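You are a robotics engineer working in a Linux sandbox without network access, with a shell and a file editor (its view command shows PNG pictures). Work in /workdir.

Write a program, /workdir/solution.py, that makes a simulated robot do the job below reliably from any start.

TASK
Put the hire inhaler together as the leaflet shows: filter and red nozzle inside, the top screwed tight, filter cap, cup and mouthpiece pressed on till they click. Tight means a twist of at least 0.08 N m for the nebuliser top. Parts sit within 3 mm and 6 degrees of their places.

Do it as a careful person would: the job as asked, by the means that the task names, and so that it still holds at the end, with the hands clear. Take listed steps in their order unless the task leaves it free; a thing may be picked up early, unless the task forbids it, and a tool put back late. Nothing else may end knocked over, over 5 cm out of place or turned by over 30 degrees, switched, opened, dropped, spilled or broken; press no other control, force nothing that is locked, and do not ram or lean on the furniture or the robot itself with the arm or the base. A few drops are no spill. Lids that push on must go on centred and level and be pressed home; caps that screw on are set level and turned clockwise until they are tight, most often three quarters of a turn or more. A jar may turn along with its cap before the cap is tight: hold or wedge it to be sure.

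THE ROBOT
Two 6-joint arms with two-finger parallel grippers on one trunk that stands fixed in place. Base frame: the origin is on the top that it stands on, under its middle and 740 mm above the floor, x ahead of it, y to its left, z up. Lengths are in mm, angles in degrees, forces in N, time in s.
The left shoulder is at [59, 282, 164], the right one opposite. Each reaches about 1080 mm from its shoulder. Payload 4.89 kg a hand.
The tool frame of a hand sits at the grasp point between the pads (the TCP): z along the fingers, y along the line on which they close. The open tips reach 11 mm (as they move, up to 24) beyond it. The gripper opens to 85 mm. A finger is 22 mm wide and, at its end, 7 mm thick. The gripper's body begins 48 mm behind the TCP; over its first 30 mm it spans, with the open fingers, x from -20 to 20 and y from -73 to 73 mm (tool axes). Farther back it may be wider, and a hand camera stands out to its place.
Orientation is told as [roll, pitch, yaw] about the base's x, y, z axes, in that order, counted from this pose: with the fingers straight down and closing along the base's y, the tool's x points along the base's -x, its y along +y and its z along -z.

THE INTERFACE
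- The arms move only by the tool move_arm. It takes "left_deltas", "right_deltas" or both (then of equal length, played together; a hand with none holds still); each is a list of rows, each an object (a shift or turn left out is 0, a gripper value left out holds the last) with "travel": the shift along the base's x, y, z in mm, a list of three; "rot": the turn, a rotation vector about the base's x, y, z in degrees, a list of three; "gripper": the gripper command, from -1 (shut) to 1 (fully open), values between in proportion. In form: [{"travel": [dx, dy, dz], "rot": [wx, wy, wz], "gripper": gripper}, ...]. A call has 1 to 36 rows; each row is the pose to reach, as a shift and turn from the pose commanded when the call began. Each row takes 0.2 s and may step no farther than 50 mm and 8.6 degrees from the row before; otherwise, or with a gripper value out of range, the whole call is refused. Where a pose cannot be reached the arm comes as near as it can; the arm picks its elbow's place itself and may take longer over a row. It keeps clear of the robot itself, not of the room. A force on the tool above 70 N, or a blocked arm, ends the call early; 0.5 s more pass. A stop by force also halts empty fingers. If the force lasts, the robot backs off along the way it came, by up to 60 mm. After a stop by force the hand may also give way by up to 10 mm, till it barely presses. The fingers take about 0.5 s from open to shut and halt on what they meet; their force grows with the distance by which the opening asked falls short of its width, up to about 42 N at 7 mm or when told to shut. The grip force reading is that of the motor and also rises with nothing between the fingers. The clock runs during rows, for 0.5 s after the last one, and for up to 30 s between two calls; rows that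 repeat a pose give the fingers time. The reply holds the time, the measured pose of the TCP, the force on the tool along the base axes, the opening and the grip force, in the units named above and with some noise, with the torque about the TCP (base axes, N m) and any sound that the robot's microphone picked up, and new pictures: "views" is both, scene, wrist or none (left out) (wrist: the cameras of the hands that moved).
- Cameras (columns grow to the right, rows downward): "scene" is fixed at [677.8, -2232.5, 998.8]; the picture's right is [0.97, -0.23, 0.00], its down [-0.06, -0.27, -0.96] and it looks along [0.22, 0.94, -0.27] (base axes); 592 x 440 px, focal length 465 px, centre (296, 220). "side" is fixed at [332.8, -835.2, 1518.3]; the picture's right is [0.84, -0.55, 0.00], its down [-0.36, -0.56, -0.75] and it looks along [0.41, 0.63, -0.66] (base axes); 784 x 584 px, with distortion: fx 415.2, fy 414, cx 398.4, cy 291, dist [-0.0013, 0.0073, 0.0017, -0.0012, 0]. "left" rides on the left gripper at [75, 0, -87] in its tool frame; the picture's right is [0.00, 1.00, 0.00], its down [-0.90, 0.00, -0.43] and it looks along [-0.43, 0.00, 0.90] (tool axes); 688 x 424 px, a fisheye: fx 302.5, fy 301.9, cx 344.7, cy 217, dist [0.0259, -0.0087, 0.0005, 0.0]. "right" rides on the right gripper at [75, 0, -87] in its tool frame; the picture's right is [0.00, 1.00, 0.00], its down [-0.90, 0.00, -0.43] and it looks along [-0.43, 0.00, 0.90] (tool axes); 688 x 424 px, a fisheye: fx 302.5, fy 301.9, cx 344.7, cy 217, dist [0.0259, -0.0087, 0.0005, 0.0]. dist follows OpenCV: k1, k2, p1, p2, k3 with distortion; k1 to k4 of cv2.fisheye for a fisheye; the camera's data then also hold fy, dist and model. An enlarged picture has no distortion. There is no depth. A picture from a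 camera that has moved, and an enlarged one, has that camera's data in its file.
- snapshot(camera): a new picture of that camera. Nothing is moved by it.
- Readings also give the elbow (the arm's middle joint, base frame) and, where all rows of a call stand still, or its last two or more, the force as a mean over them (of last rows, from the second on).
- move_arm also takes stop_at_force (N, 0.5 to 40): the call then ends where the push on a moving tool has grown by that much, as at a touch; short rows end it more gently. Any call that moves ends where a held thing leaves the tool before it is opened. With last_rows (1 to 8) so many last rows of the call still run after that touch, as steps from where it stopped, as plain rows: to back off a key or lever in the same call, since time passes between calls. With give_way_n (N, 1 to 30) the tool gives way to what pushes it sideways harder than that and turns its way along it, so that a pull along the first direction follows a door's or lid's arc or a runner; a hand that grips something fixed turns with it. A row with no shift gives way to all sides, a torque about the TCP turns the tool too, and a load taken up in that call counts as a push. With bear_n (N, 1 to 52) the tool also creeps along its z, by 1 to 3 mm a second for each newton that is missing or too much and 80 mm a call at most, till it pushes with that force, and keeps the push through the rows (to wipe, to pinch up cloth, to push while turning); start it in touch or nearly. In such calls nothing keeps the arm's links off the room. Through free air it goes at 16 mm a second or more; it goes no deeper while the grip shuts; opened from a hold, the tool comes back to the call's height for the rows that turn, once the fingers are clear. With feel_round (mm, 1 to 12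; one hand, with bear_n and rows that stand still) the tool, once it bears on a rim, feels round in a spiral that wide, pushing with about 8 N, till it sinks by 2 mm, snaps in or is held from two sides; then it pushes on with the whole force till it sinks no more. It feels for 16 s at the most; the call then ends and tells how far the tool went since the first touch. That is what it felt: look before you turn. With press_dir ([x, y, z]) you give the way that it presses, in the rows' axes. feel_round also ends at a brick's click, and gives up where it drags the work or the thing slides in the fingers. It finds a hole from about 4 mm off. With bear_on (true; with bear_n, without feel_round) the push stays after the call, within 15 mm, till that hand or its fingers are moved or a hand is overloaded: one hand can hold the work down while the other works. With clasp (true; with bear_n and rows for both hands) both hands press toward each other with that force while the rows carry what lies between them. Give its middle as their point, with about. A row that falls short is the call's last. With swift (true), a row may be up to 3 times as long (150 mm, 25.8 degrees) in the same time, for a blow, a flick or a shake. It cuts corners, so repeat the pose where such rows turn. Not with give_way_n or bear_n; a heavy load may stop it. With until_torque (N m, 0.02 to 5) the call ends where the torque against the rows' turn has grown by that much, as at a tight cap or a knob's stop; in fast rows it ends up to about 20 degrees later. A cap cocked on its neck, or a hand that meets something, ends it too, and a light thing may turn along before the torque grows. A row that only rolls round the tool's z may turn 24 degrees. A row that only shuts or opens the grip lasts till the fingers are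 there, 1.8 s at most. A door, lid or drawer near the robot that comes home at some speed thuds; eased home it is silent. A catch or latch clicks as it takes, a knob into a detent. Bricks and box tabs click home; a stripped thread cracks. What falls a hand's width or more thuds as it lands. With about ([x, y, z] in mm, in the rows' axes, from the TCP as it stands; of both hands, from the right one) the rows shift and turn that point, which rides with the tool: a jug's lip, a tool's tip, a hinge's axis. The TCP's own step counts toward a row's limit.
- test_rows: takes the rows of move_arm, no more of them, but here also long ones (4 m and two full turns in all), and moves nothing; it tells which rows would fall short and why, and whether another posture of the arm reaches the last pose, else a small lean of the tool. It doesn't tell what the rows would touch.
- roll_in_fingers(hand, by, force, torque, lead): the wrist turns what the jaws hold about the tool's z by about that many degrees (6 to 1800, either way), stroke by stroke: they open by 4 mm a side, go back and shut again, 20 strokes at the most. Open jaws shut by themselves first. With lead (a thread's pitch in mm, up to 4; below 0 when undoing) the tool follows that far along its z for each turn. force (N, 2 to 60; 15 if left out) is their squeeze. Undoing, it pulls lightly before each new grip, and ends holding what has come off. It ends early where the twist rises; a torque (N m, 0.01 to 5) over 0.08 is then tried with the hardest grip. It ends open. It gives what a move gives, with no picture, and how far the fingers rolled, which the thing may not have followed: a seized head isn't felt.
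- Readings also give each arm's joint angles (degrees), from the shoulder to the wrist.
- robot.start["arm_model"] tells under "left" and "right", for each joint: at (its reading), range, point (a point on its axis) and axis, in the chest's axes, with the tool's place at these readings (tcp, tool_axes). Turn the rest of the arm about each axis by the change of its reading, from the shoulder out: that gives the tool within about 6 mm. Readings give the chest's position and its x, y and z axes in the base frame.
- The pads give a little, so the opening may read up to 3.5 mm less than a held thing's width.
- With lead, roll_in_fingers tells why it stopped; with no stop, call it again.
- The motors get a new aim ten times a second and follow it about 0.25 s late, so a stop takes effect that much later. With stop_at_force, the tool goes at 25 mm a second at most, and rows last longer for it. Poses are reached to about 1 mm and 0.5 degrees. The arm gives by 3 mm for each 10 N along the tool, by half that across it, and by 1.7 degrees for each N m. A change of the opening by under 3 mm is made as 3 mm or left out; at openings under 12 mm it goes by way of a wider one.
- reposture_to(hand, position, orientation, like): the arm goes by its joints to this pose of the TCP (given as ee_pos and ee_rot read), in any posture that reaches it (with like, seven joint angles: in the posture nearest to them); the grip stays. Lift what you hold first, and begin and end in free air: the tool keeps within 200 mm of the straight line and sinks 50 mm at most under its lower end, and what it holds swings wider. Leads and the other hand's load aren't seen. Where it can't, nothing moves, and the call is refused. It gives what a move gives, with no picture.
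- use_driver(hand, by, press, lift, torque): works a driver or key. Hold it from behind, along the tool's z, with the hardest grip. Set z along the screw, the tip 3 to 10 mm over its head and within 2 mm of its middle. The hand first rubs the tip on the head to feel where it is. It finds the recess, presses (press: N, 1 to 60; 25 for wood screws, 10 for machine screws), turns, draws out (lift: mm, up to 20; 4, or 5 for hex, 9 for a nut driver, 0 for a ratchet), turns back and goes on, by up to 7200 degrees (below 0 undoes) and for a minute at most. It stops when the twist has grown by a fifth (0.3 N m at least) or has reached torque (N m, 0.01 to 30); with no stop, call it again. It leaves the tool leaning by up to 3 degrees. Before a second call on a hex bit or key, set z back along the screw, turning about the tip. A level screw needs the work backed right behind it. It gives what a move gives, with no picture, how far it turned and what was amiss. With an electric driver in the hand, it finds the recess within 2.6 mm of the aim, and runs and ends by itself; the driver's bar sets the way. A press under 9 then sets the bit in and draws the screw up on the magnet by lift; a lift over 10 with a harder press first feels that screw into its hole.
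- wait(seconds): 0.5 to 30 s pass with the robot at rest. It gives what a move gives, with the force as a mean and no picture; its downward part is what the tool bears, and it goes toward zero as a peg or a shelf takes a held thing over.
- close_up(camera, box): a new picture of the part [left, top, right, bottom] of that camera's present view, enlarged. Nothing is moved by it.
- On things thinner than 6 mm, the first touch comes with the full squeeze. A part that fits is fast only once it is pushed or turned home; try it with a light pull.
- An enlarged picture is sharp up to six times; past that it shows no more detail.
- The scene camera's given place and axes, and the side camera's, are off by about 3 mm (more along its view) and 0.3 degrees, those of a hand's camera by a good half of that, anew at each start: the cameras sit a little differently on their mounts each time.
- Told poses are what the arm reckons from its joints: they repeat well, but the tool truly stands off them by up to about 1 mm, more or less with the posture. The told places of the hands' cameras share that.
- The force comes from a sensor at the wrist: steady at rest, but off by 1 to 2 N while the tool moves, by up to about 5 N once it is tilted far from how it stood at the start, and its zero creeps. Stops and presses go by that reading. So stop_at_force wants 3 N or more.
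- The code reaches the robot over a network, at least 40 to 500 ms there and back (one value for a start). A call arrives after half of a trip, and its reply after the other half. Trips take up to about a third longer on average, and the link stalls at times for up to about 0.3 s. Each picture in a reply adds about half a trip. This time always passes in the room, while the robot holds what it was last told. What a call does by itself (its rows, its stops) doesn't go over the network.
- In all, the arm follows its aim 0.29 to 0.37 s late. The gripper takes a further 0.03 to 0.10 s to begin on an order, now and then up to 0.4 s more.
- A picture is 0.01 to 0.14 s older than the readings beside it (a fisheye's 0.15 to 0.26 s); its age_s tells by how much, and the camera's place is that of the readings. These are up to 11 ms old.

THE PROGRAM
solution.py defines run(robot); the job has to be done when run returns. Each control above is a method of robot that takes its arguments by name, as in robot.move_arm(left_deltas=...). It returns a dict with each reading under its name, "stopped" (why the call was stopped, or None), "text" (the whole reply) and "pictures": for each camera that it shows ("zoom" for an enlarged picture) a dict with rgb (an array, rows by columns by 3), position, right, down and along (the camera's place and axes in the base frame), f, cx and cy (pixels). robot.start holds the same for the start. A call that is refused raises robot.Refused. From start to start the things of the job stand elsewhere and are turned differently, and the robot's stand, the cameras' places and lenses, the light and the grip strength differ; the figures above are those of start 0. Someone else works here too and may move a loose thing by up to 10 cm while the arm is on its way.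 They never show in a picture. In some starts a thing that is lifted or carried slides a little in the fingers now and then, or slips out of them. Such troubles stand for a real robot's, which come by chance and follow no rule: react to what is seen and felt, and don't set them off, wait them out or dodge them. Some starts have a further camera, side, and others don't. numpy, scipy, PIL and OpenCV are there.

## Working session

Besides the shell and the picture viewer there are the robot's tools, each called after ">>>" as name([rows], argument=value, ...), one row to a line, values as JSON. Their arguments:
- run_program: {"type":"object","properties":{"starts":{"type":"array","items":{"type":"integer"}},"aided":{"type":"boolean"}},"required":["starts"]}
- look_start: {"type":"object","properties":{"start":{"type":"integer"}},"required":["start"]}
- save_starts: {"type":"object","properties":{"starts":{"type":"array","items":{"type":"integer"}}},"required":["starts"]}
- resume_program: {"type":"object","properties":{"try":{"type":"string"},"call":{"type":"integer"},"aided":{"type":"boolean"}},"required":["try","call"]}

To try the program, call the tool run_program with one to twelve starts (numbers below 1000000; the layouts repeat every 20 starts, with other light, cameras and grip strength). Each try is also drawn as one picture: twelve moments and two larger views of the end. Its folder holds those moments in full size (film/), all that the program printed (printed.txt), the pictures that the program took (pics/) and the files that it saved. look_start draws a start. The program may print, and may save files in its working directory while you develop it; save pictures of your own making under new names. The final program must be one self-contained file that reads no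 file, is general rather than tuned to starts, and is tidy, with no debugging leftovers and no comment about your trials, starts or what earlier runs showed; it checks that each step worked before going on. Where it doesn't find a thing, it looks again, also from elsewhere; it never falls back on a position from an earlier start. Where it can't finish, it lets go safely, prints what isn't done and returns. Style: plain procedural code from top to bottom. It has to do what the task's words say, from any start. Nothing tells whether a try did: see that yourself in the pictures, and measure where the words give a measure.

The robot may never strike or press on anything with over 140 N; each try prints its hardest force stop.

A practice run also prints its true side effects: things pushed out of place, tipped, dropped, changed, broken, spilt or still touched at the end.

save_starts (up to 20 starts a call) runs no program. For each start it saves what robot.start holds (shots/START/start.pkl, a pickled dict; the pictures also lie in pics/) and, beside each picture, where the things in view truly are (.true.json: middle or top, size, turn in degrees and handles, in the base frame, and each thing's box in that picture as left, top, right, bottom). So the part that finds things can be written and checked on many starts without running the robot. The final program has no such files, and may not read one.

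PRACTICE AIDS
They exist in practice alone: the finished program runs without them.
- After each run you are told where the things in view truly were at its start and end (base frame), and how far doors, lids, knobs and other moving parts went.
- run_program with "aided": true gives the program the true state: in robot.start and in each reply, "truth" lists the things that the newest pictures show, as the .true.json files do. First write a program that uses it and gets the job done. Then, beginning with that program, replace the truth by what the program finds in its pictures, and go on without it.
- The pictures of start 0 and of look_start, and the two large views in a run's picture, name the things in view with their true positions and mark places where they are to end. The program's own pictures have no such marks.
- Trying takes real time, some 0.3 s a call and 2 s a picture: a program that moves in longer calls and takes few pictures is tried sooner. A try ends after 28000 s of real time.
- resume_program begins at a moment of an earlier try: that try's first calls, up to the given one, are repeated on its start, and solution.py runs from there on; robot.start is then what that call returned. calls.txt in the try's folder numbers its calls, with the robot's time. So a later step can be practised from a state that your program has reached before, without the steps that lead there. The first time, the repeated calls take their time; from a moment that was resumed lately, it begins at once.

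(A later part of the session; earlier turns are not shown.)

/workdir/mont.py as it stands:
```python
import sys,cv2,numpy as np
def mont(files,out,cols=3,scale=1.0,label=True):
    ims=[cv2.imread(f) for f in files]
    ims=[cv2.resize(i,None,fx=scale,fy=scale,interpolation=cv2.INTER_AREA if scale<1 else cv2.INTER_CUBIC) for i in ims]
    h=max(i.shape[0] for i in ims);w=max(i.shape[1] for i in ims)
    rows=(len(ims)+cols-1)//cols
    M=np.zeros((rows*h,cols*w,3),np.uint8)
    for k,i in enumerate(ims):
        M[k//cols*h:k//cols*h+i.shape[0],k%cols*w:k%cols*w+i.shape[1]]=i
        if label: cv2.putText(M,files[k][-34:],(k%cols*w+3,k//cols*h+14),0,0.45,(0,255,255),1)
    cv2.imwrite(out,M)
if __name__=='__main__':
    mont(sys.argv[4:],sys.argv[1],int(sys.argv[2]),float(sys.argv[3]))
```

View /tmp/m.png

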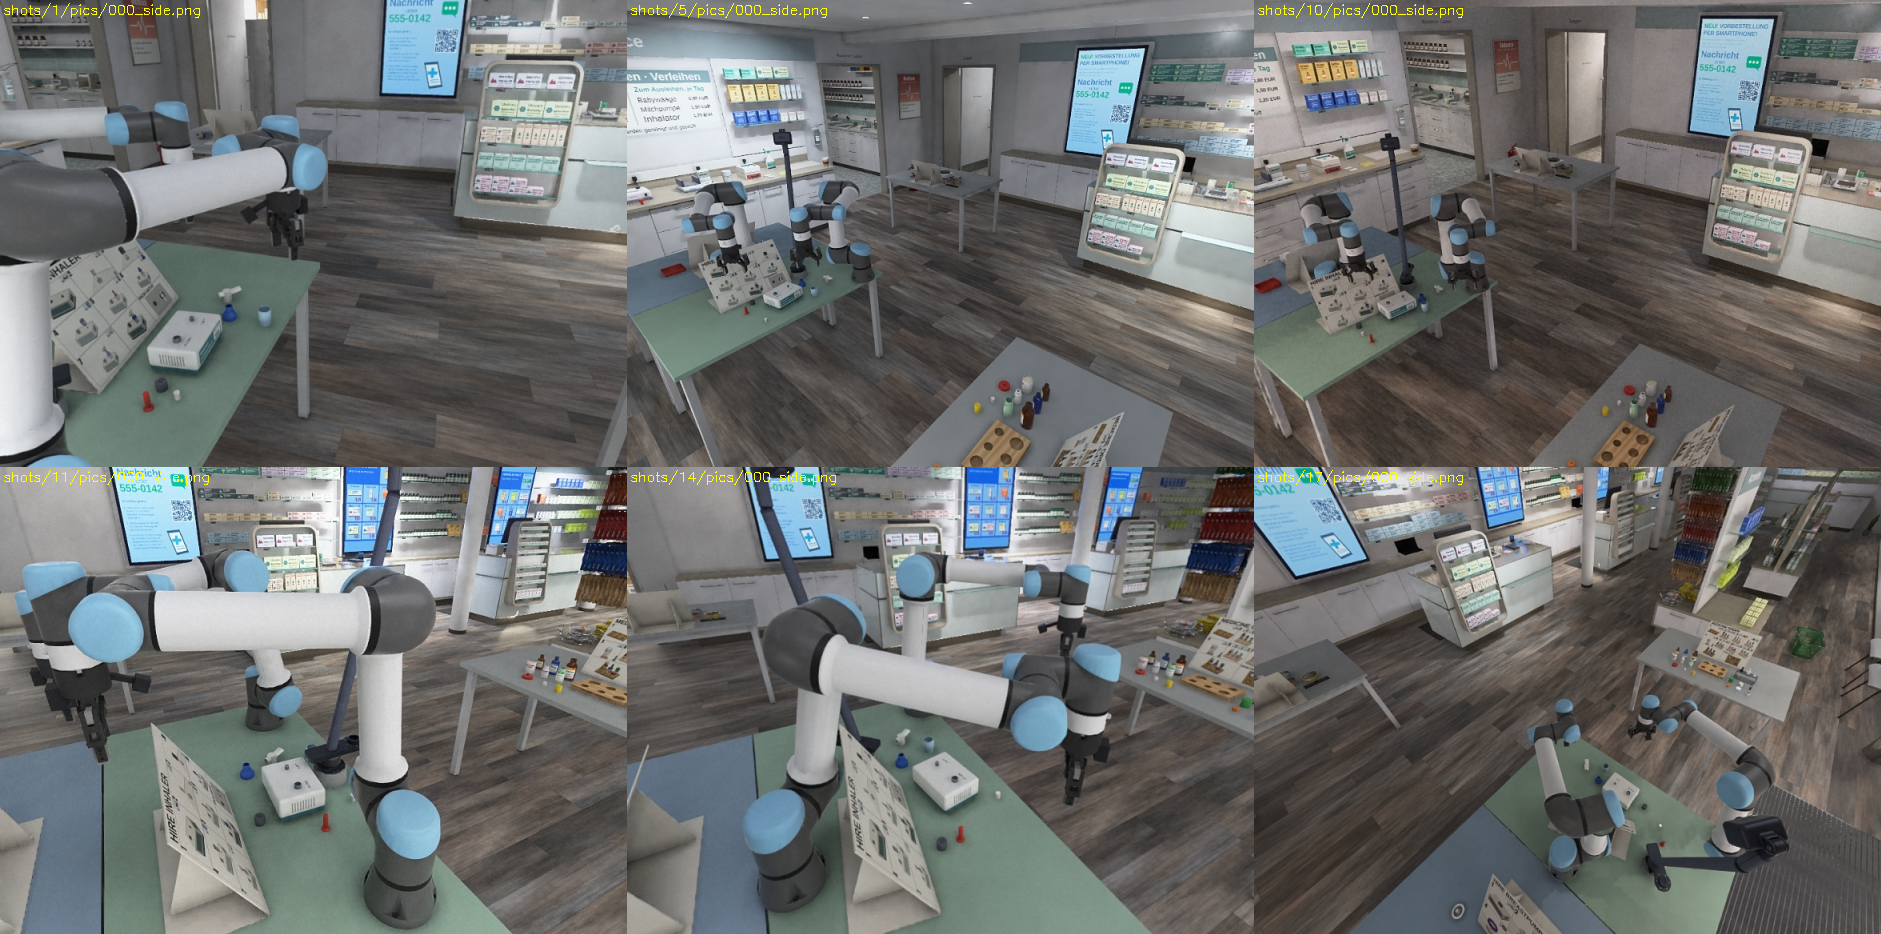

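View /tmp/m2.png

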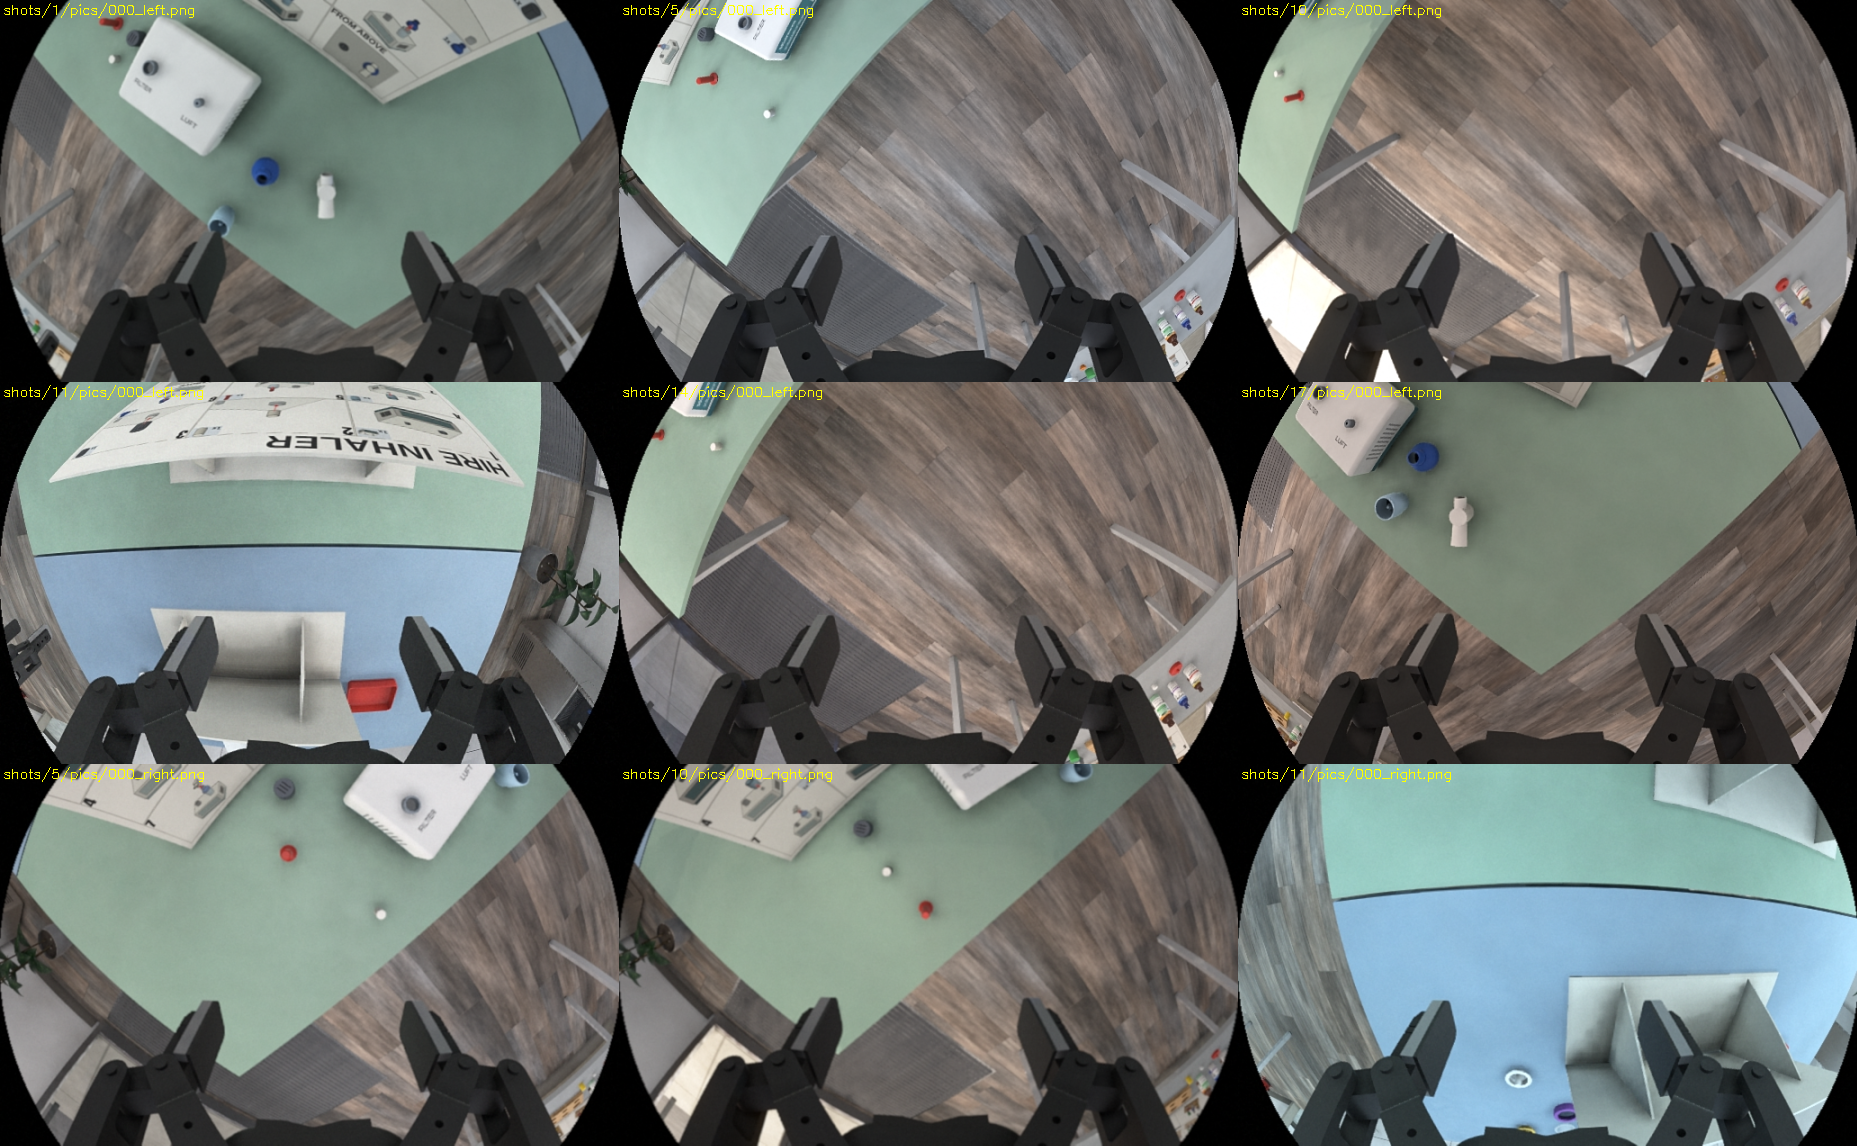

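```bash
cd /workdir; cat > solution.py <<'E'
import numpy as np, cv2
def run(robot):
    r=robot.close_up(camera='scene',box=[55,215,175,305])
    print(r['text'])
    print({k:v for k,v in r['pictures']['zoom'].items() if k!='rgb'}, r['pictures']['zoom']['rgb'].shape)
    r=robot.close_up(camera='left',box=[250,0,620,220])
    print({k:v for k,v in r['pictures']['zoom'].items() if k!='rgb'}, r['pictures']['zoom']['rgb'].shape)
    r=robot.close_up(camera='left',box=[340,170,400,245])
    r=robot.close_up(camera='left',box=[150,170,210,230])
    r=robot.close_up(camera='left',box=[270,110,330,170])
    r=robot.close_up(camera='left',box=[100,10,270,180])
    r=robot.close_up(camera='side',box=[160,340,320,510])
    print([m for m in dir(robot) if not m.startswith('_')])
E
```

```text
(no output)
```

>>> run_program(starts=[0], aided=true)

```text
start 0: the program ran to its end; ended at 3 s after 7 calls; force stops 0; side effects: none; picture: runs/002_start0/film.png
truly, at the start (base frame, mm): inhaler compressor middle [313.0, 61.0, 43.0], turned 63.0 degrees; air filter middle [263.0, -152.0, 10.0], turned 19.0 degrees; nozzle insert middle [113.0, -125.0, 23.0], turned 41.0 degrees; filter cap middle [201.0, -12.0, 12.0], turned 38.0 degrees; medicine cup middle [465.0, 30.0, 25.0], turned 15.0 degrees; nebuliser top middle [382.0, 222.0, 21.0], turned 64.0 degrees; mouthpiece middle [480.0, 320.0, 19.0], turned 76.0 degrees; leaflet middle [271.0, 305.0, 133.0], turned 47.0 degrees
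truly, at the end (base frame, mm): inhaler compressor middle [313.0, 61.0, 43.0], turned 63.0 degrees; air filter middle [263.0, -152.0, 10.0], turned 19.0 degrees; nozzle insert middle [113.0, -125.0, 23.0], turned 41.0 degrees; filter cap middle [201.0, -12.0, 12.0], turned 38.0 degrees; medicine cup middle [465.0, 30.0, 25.0], turned 15.0 degrees; nebuliser top middle [382.0, 222.0, 21.0], turned 64.0 degrees; mouthpiece middle [480.0, 320.0, 19.0], turned 76.0 degrees; leaflet middle [271.0, 305.0, 133.0], turned 47.0 degrees
4.89 times; it has an f, cx and cy of its own
{'position': array([  677.8, -2232.5,   998.8]), 'right': array([ 0.9733, -0.2297,  0.    ]), 'down': array([-0.063 , -0.267 , -0.9616]), 'along': array([ 0.2209,  0.9359, -0.2743]), 'f': 2273.9, 'cx': 1180.9, 'cy': 24.4, 'age_s': 0.128} (440, 592, 3)
{'position': array([305.5, 283. , 419.8]), 'right': array([ 0.0022,  1.    , -0.0015]), 'down': array([ 0.9028, -0.0013,  0.4301]), 'along': array([ 0.4301, -0.0024, -0.9028]), 'f': 271.4, 'cx': 105.9, 'cy': 581.9, 'age_s': 0.181} (688, 688, 3)
['Refused', 'start']
```

```bash
cd /workdir; ls -R runs | head -50; cat runs/002_start0/calls.txt; python3 mont.py /tmp/m.png 3 0.9 $(ls runs/002_start0/pics/*zoom*.png)
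```

```text
runs:
002_start0

runs/002_start0:
calls.txt
film
film.png
pics
printed.txt
solution.py

runs/002_start0/film:
00_0s.png
01_0s.png
02_0s.png
03_0s.png
04_0s.png
05_0s.png
06_3s.png
07_3s.png
08_3s.png
09_3s.png
10_3s.png
11_3s.png

runs/002_start0/pics:
000_left.json
000_left.png
000_right.json
000_right.png
000_scene.json
000_scene.png
000_side.json
000_side.png
001_zoom.json
001_zoom.png
002_zoom.json
002_zoom.png
003_zoom.json
003_zoom.png
004_zoom.json
004_zoom.png
005_zoom.json
005_zoom.png
006_zoom.json
006_zoom.png
007_zoom.json
007_zoom.png
1 0.2 s close_up
2 0.6 s close_up
3 1.0 s close_up
4 1.4 s close_up
5 1.9 s close_up
6 2.3 s close_up
7 2.7 s close_up
```

View /tmp/m.png

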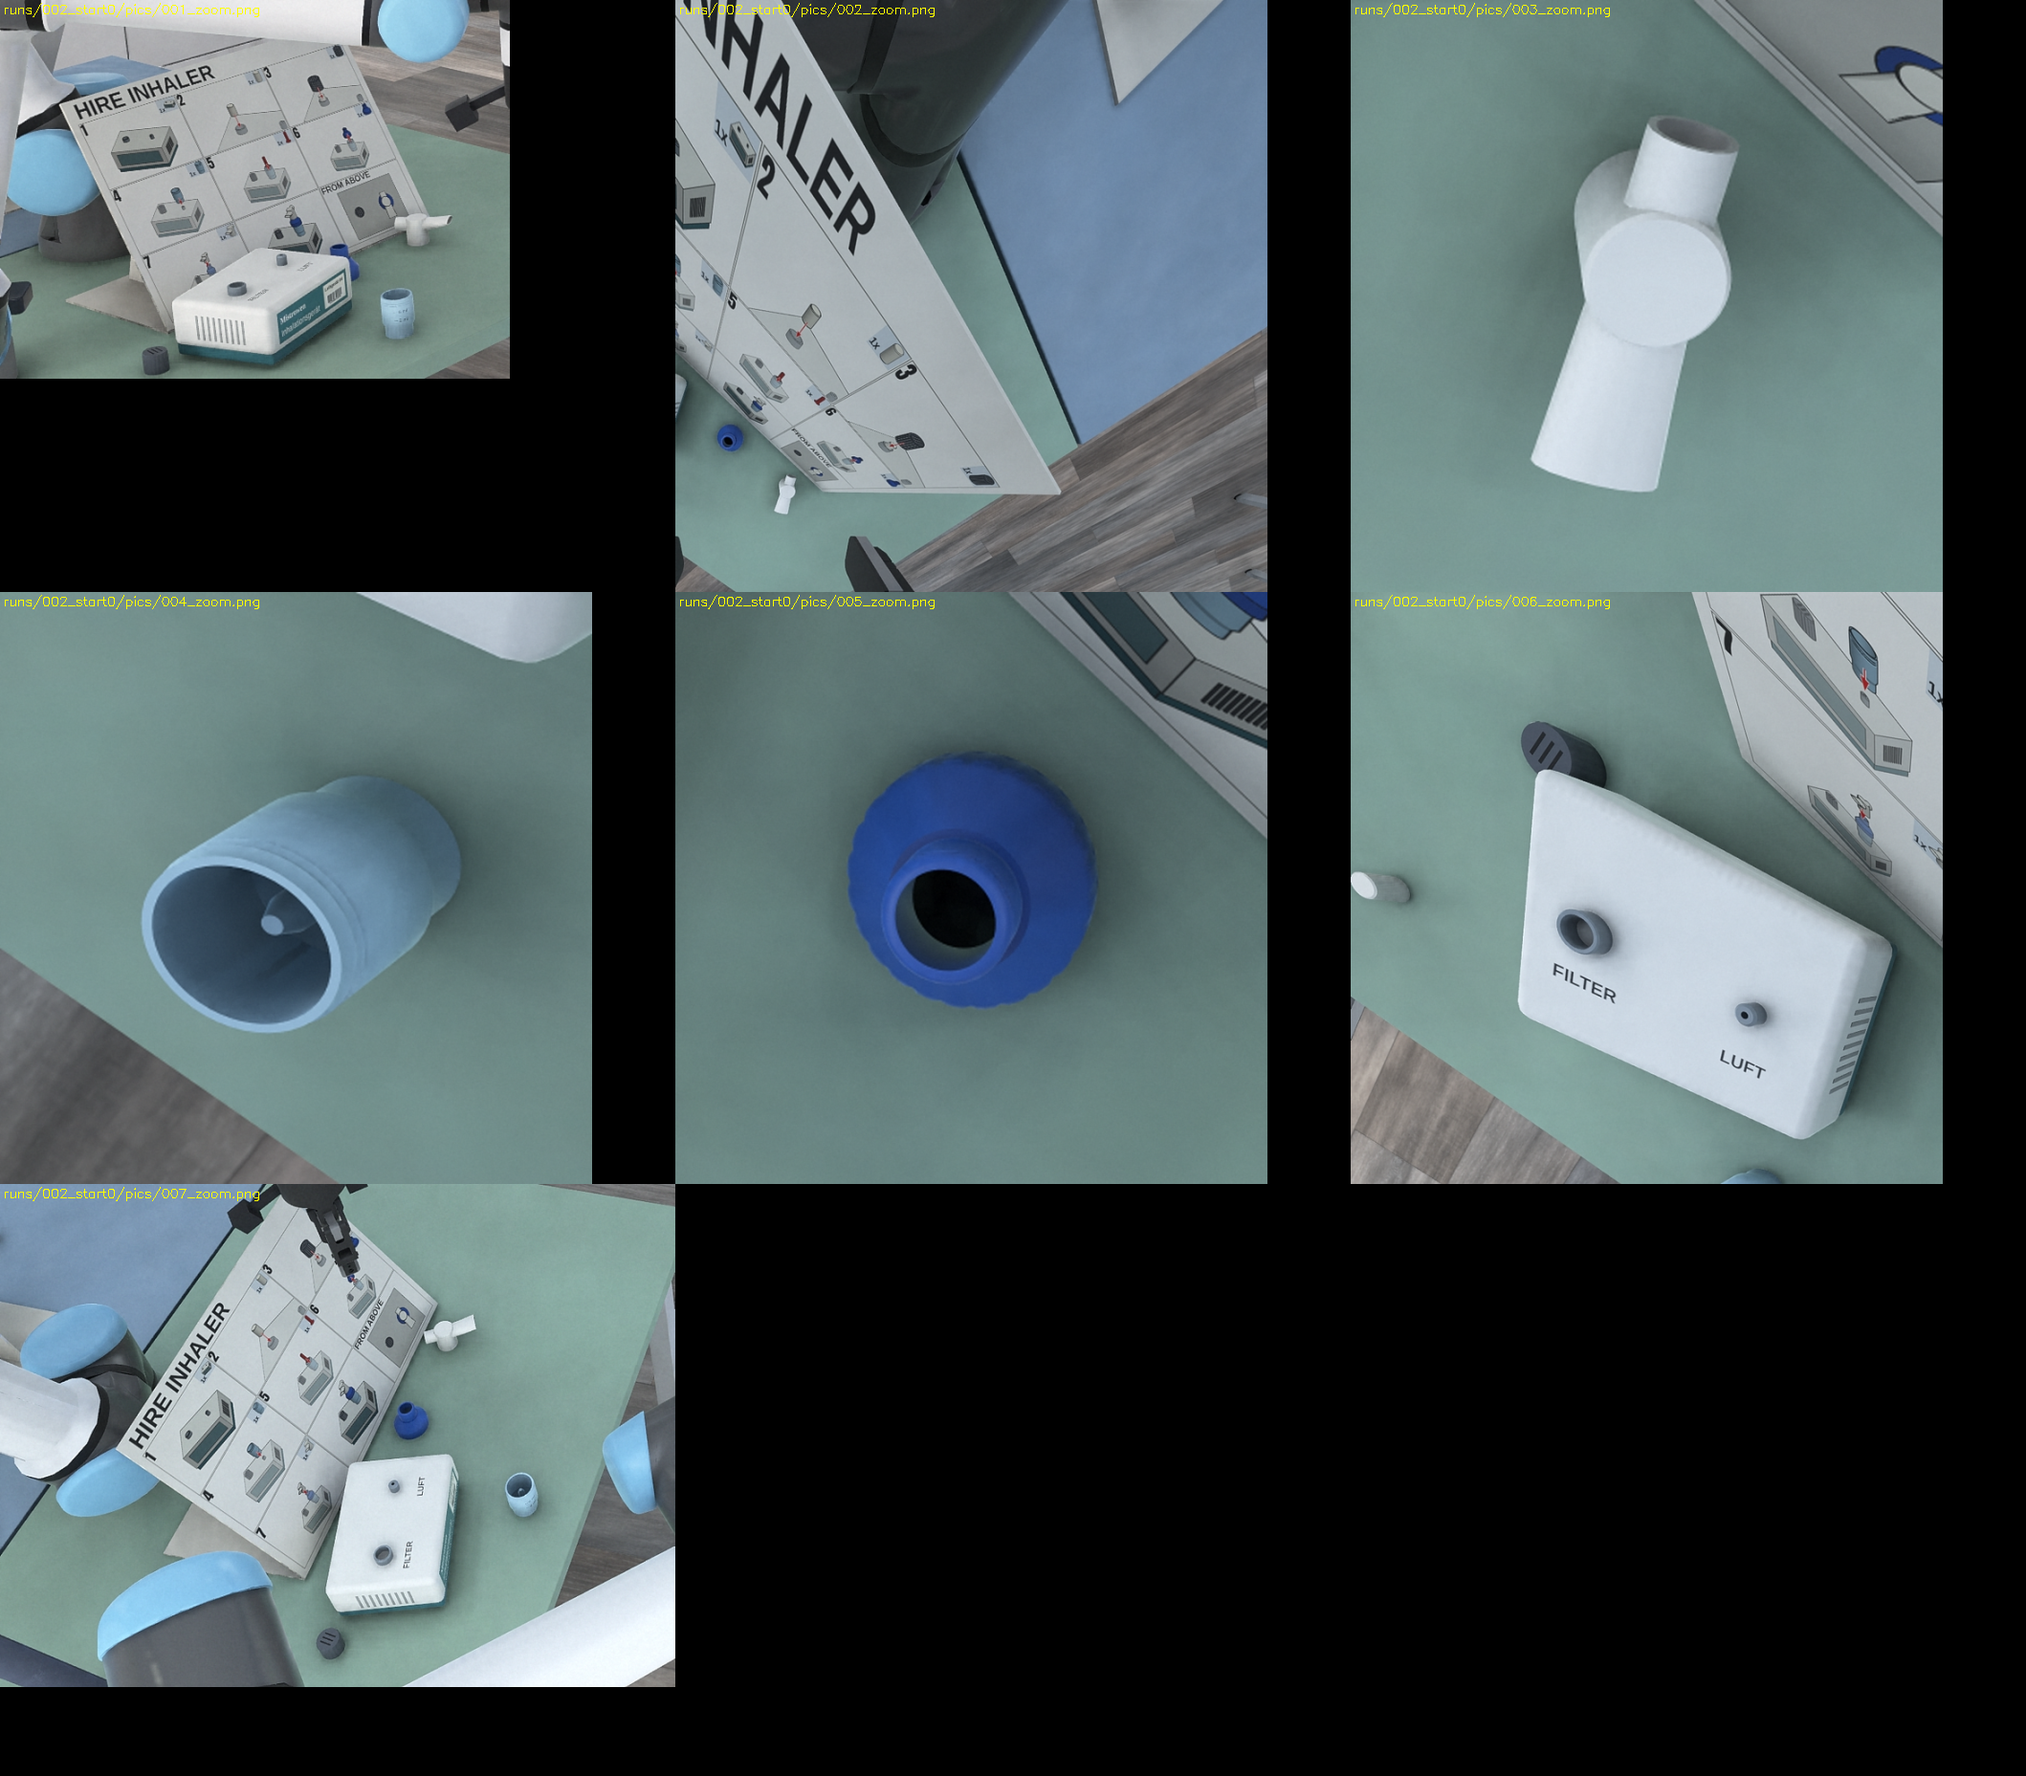

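```bash
cd /workdir; cat > lib0.py <<'E'
import numpy as np, cv2
from scipy.spatial.transform import Rotation as Rot
R0=np.diag([-1.,1.,-1.])
def rot_of(rpy): return Rot.from_euler('xyz',rpy,degrees=True).as_matrix()@R0
def rpy_of(R): return Rot.from_matrix(R@R0.T).as_euler('xyz',degrees=True)
S={}
def note(r):
    for k,v in r.items():
        if k.startswith(('left','right','time')): S[k]=v
    return r
def pose(h): return np.array(S[h+'_ee_pos'],float),rot_of(S[h+'_ee_rot'])
def go(robot,h,p,R,step=45,**kw):
    p0,Ra=pose(h)
    d=np.array(p)-p0; w=Rot.from_matrix(R@Ra.T).as_rotvec(degrees=True)
    n=int(max(1,np.ceil(np.linalg.norm(d)/step),np.ceil(np.linalg.norm(w)/8)))
    rows=[{'travel':list(map(float,d*(i+1)/n)),'rot':list(map(float,w*(i+1)/n))} for i in range(n)]
    r=note(robot.move_arm(**{h+'_deltas':rows},**kw))
    print('go',h,np.round(p),r[h+'_ee_pos'],r[h+'_ee_rot'],r['stopped'],r[h+'_joint angles'])
    return r
def proj(pic,P):
    P=np.atleast_2d(P)-pic['position']
    c=np.stack([P@pic['right'],P@pic['down'],P@pic['along']],1)
    if pic.get('model')=='fisheye':
        r=np.hypot(c[:,0],c[:,1]); th=np.arctan2(r,c[:,2]); k=pic['dist']
        td=th*(1+k[0]*th**2+k[1]*th**4+k[2]*th**6+k[3]*th**8)
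        s=td/np.maximum(r,1e-9)
        return np.stack([pic['cx']+pic['f']*s*c[:,0],pic['cy']+pic['fy']*s*c[:,1]],1)
    return np.stack([pic['cx']+pic['f']*c[:,0]/c[:,2],pic['cy']+pic.get('fy',pic['f'])*c[:,1]/c[:,2]],1)
E
cat lib0.py > solution.py; cat >> solution.py <<'E'
def run(robot):
    note(robot.start)
    r=go(robot,'left',[620,420,400],rot_of([0,0,0]))
    print(r['text'])
    go(robot,'right',[560,-50,330],rot_of([0,0,70]))
    R=Rot.from_euler('z',137,degrees=True).as_matrix()@Rot.from_euler('y',-50,degrees=True).as_matrix()@R0
    r=go(robot,'right',[480,110,230],R,views='wrist')
    print(r['text'])
    pic=r['pictures']['right']
    c=np.array([271,305,133.]); a=np.radians(47); ex=np.array([np.cos(a),np.sin(a),0]); ey=np.array([-np.sin(a),np.cos(a),0])
    for (u,v,w,s) in [(0,-30,133,150),(140,-80,40,50),(0,-80,40,50),(-140,-80,40,50),(140,-40,120,55),(0,-40,120,55),(-140,-40,120,55),(0,0,200,55),(140,0,200,55)]:
        q=proj(pic,c*[1,1,0]+u*ex+v*ey+[0,0,w])[0]
        try: robot.close_up(camera='right',box=[int(max(0,q[0]-s*1.2)),int(max(0,q[1]-s)),int(min(688,q[0]+s*1.2)),int(min(424,q[1]+s))])
        except robot.Refused as e: print(e)
E
```

```text
(no output)
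```

>>> run_program(starts=[0], aided=true)

```text
start 0: the program ran to its end; ended at 12 s after 12 calls; force stops 0; side effects: none; picture: runs/003_start0/film.png
truly, at the start (base frame, mm): inhaler compressor middle [313.0, 61.0, 43.0], turned 63.0 degrees; air filter middle [263.0, -152.0, 10.0], turned 19.0 degrees; nozzle insert middle [113.0, -125.0, 23.0], turned 41.0 degrees; filter cap middle [201.0, -12.0, 12.0], turned 38.0 degrees; medicine cup middle [465.0, 30.0, 25.0], turned 15.0 degrees; nebuliser top middle [382.0, 222.0, 21.0], turned 64.0 degrees; mouthpiece middle [480.0, 320.0, 19.0], turned 76.0 degrees; leaflet middle [271.0, 305.0, 133.0], turned 47.0 degrees
truly, at the end (base frame, mm): inhaler compressor middle [313.0, 61.0, 43.0], turned 63.0 degrees; air filter middle [263.0, -152.0, 10.0], turned 19.0 degrees; nozzle insert middle [113.0, -125.0, 23.0], turned 41.0 degrees; filter cap middle [201.0, -12.0, 12.0], turned 38.0 degrees; medicine cup middle [465.0, 30.0, 25.0], turned 15.0 degrees; nebuliser top middle [382.0, 222.0, 21.0], turned 64.0 degrees; mouthpiece middle [480.0, 320.0, 19.0], turned 76.0 degrees; leaflet middle [276.0, 302.0, 133.0], turned 48.0 degrees
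go left [620 420 400] [620.1, 419.9, 399.3] [-0.1, 0.2, -0.1] None [-13.9, 7.7, 0.0, 74.0, 81.4, 89.9, -13.9]
time_s: 2.2
left_ee_pos: [620.1, 419.9, 399.3]
left_ee_rot: [-0.1, 0.2, -0.1]
left_wrist_force: [0.3, 0.0, -0.4]
left_moment: [0.0, 0.03, 0.0]
left_width: 85.2
left_finger_force: 0.0
left_joint angles: [-13.9, 7.7, 0.0, 74.0, 81.4, 89.9, -13.9]
left_elbow: [117.1, 427.1, 585.1]
right_ee_pos: [653.0, -281.8, 272.5]
right_ee_rot: [0.0, -0.1, 0.0]
right_wrist_force: [0.0, -0.1, 0.1]
right_moment: [0.01, -0.01, 0.0]
right_width: 85.2
right_finger_force: 0.0
right_joint angles: [0.4, 14.5, 0.0, 84.4, 99.0, 90.0, 0.4]
right_elbow: [167.1, -412.0, 574.9]
left joints allow a turn about the tool's z of: [160.0, -180.0]
chest position: [-0.0, 0.0, 164.0]
chest axes: [[1.0, -0.0001, 0.0], [0.0001, 1.0, 0.0], [0.0, 0.0, 1.0]]
go right [560 -50 330] [559.9, -49.8, 330.4] [0.1, 0.0, 70.0] None [24.0, 15.8, 0.0, 74.3, 90.0, 89.9, -45.9]
go right [480 110 230] [480.5, 109.8, 229.7] [-0.3, -50.1, 137.0] None [24.6, 28.9, 0.0, 77.5, 82.3, 44.6, -122.5]
time_s: 8.2
left_ee_pos: [619.7, 420.0, 399.4]
left_ee_rot: [-0.1, 0.1, 0.0]
left_wrist_force: [0.1, -0.1, -0.2]
left_moment: [0.01, 0.01, 0.0]
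left_width: 85.2
left_finger_force: 0.1
left_joint angles: [-13.9, 7.6, 0.0, 74.1, 81.6, 90.0, -13.9]
left_elbow: [116.1, 427.0, 585.1]
right_ee_pos: [480.5, 109.8, 229.7]
right_ee_rot: [-0.3, -50.1, 137.0]
right_wrist_force: [0.8, 1.1, 0.2]
right_moment: [-0.09, 0.07, 0.1]
right_width: 85.2
right_finger_force: 0.1
right_joint angles: [24.6, 28.9, 0.0, 77.5, 82.3, 44.6, -122.5]
right_elbow: [244.0, -328.0, 536.0]
right joints allow a turn about the tool's z of: [290.0, -50.0]
chest position: [-0.0, 0.0, 164.0]
chest axes: [[1.0, 0.0001, 0.0], [-0.0001, 1.0, 0.0], [0.0, 0.0, 1.0]]
```

```bash
cd /workdir; python3 mont.py /tmp/m.png 3 0.9 $(ls runs/003_start0/pics/*zoom*.png)
```

```text
(no output)
```

View /tmp/m.png

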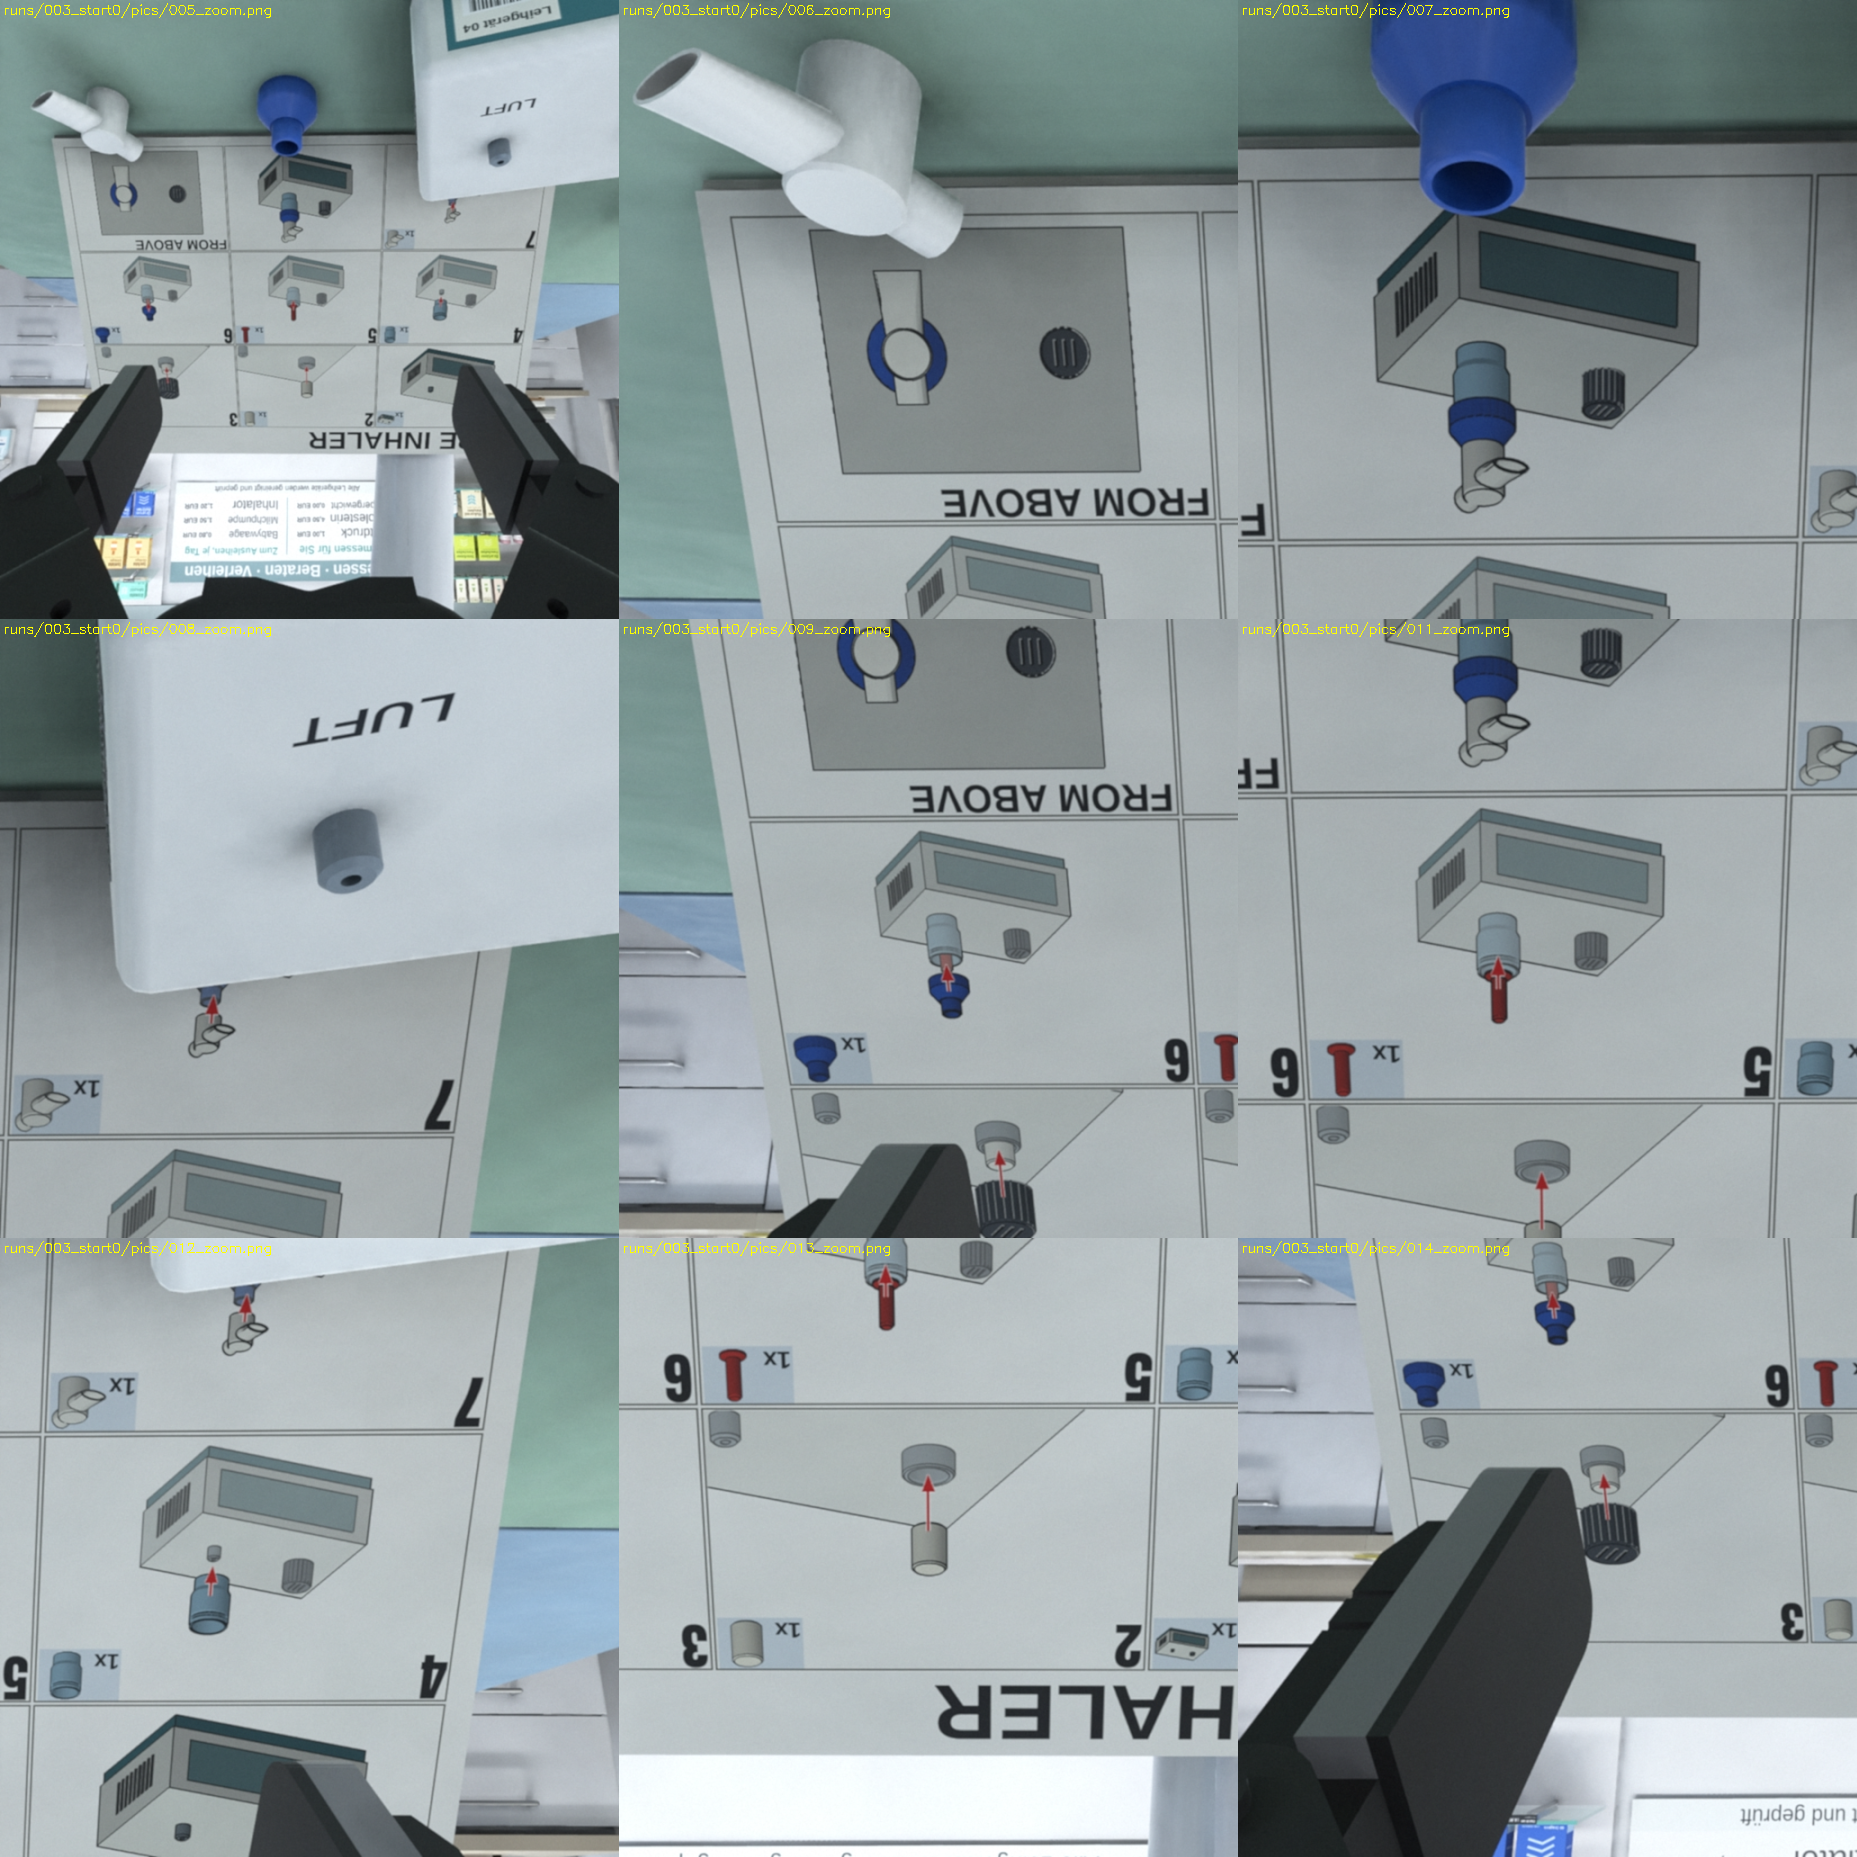

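View /workdir/runs/003_start0/film.png

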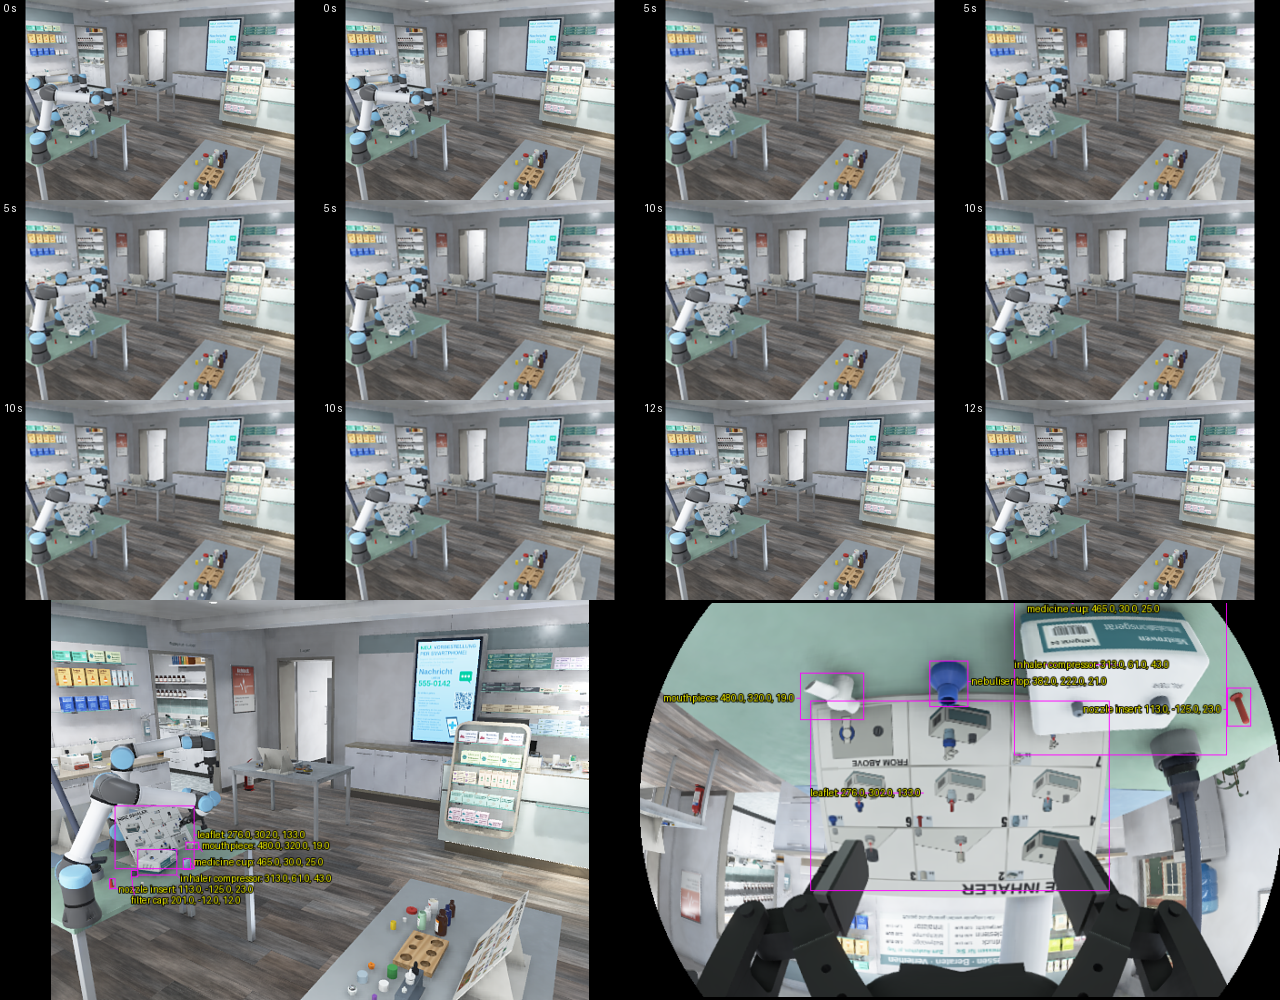

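>>> look_start(start=11)

```text
time_s: 0.0
left_ee_pos: [537.9, 159.1, 366.5]
left_ee_rot: [0.0, 0.0, -0.1]
left_wrist_force: [0.0, 0.0, 0.0]
left_moment: [0.0, 0.0, 0.0]
left_width: 85.0
left_finger_force: 0.0
left_joint angles: [14.3, 4.9, 0.0, 82.0, 86.9, 90.0, 14.3]
left_elbow: [93.0, 404.0, 586.9]
right_ee_pos: [628.6, -223.4, 276.3]
right_ee_rot: [0.0, 0.0, 0.0]
right_wrist_force: [0.0, 0.0, 0.0]
right_moment: [0.0, 0.0, 0.0]
right_width: 85.0
right_finger_force: 0.0
right_joint angles: [6.2, 13.5, 0.0, 85.1, 98.6, 90.0, 6.2]
right_elbow: [158.1, -402.0, 576.8]
chest position: [-0.2, -0.0, 164.0]
chest axes: [[1.0, -0.0004, 0.0], [0.0004, 1.0, 0.0], [0.0, 0.0, 1.0]]
head pan, tilt: [-0.6, 68.0]
pictures: runs/004_start11/pics/000_scene.png, runs/004_start11/pics/000_right.png, runs/004_start11/pics/000_left.png, runs/004_start11/pics/000_side.png
```

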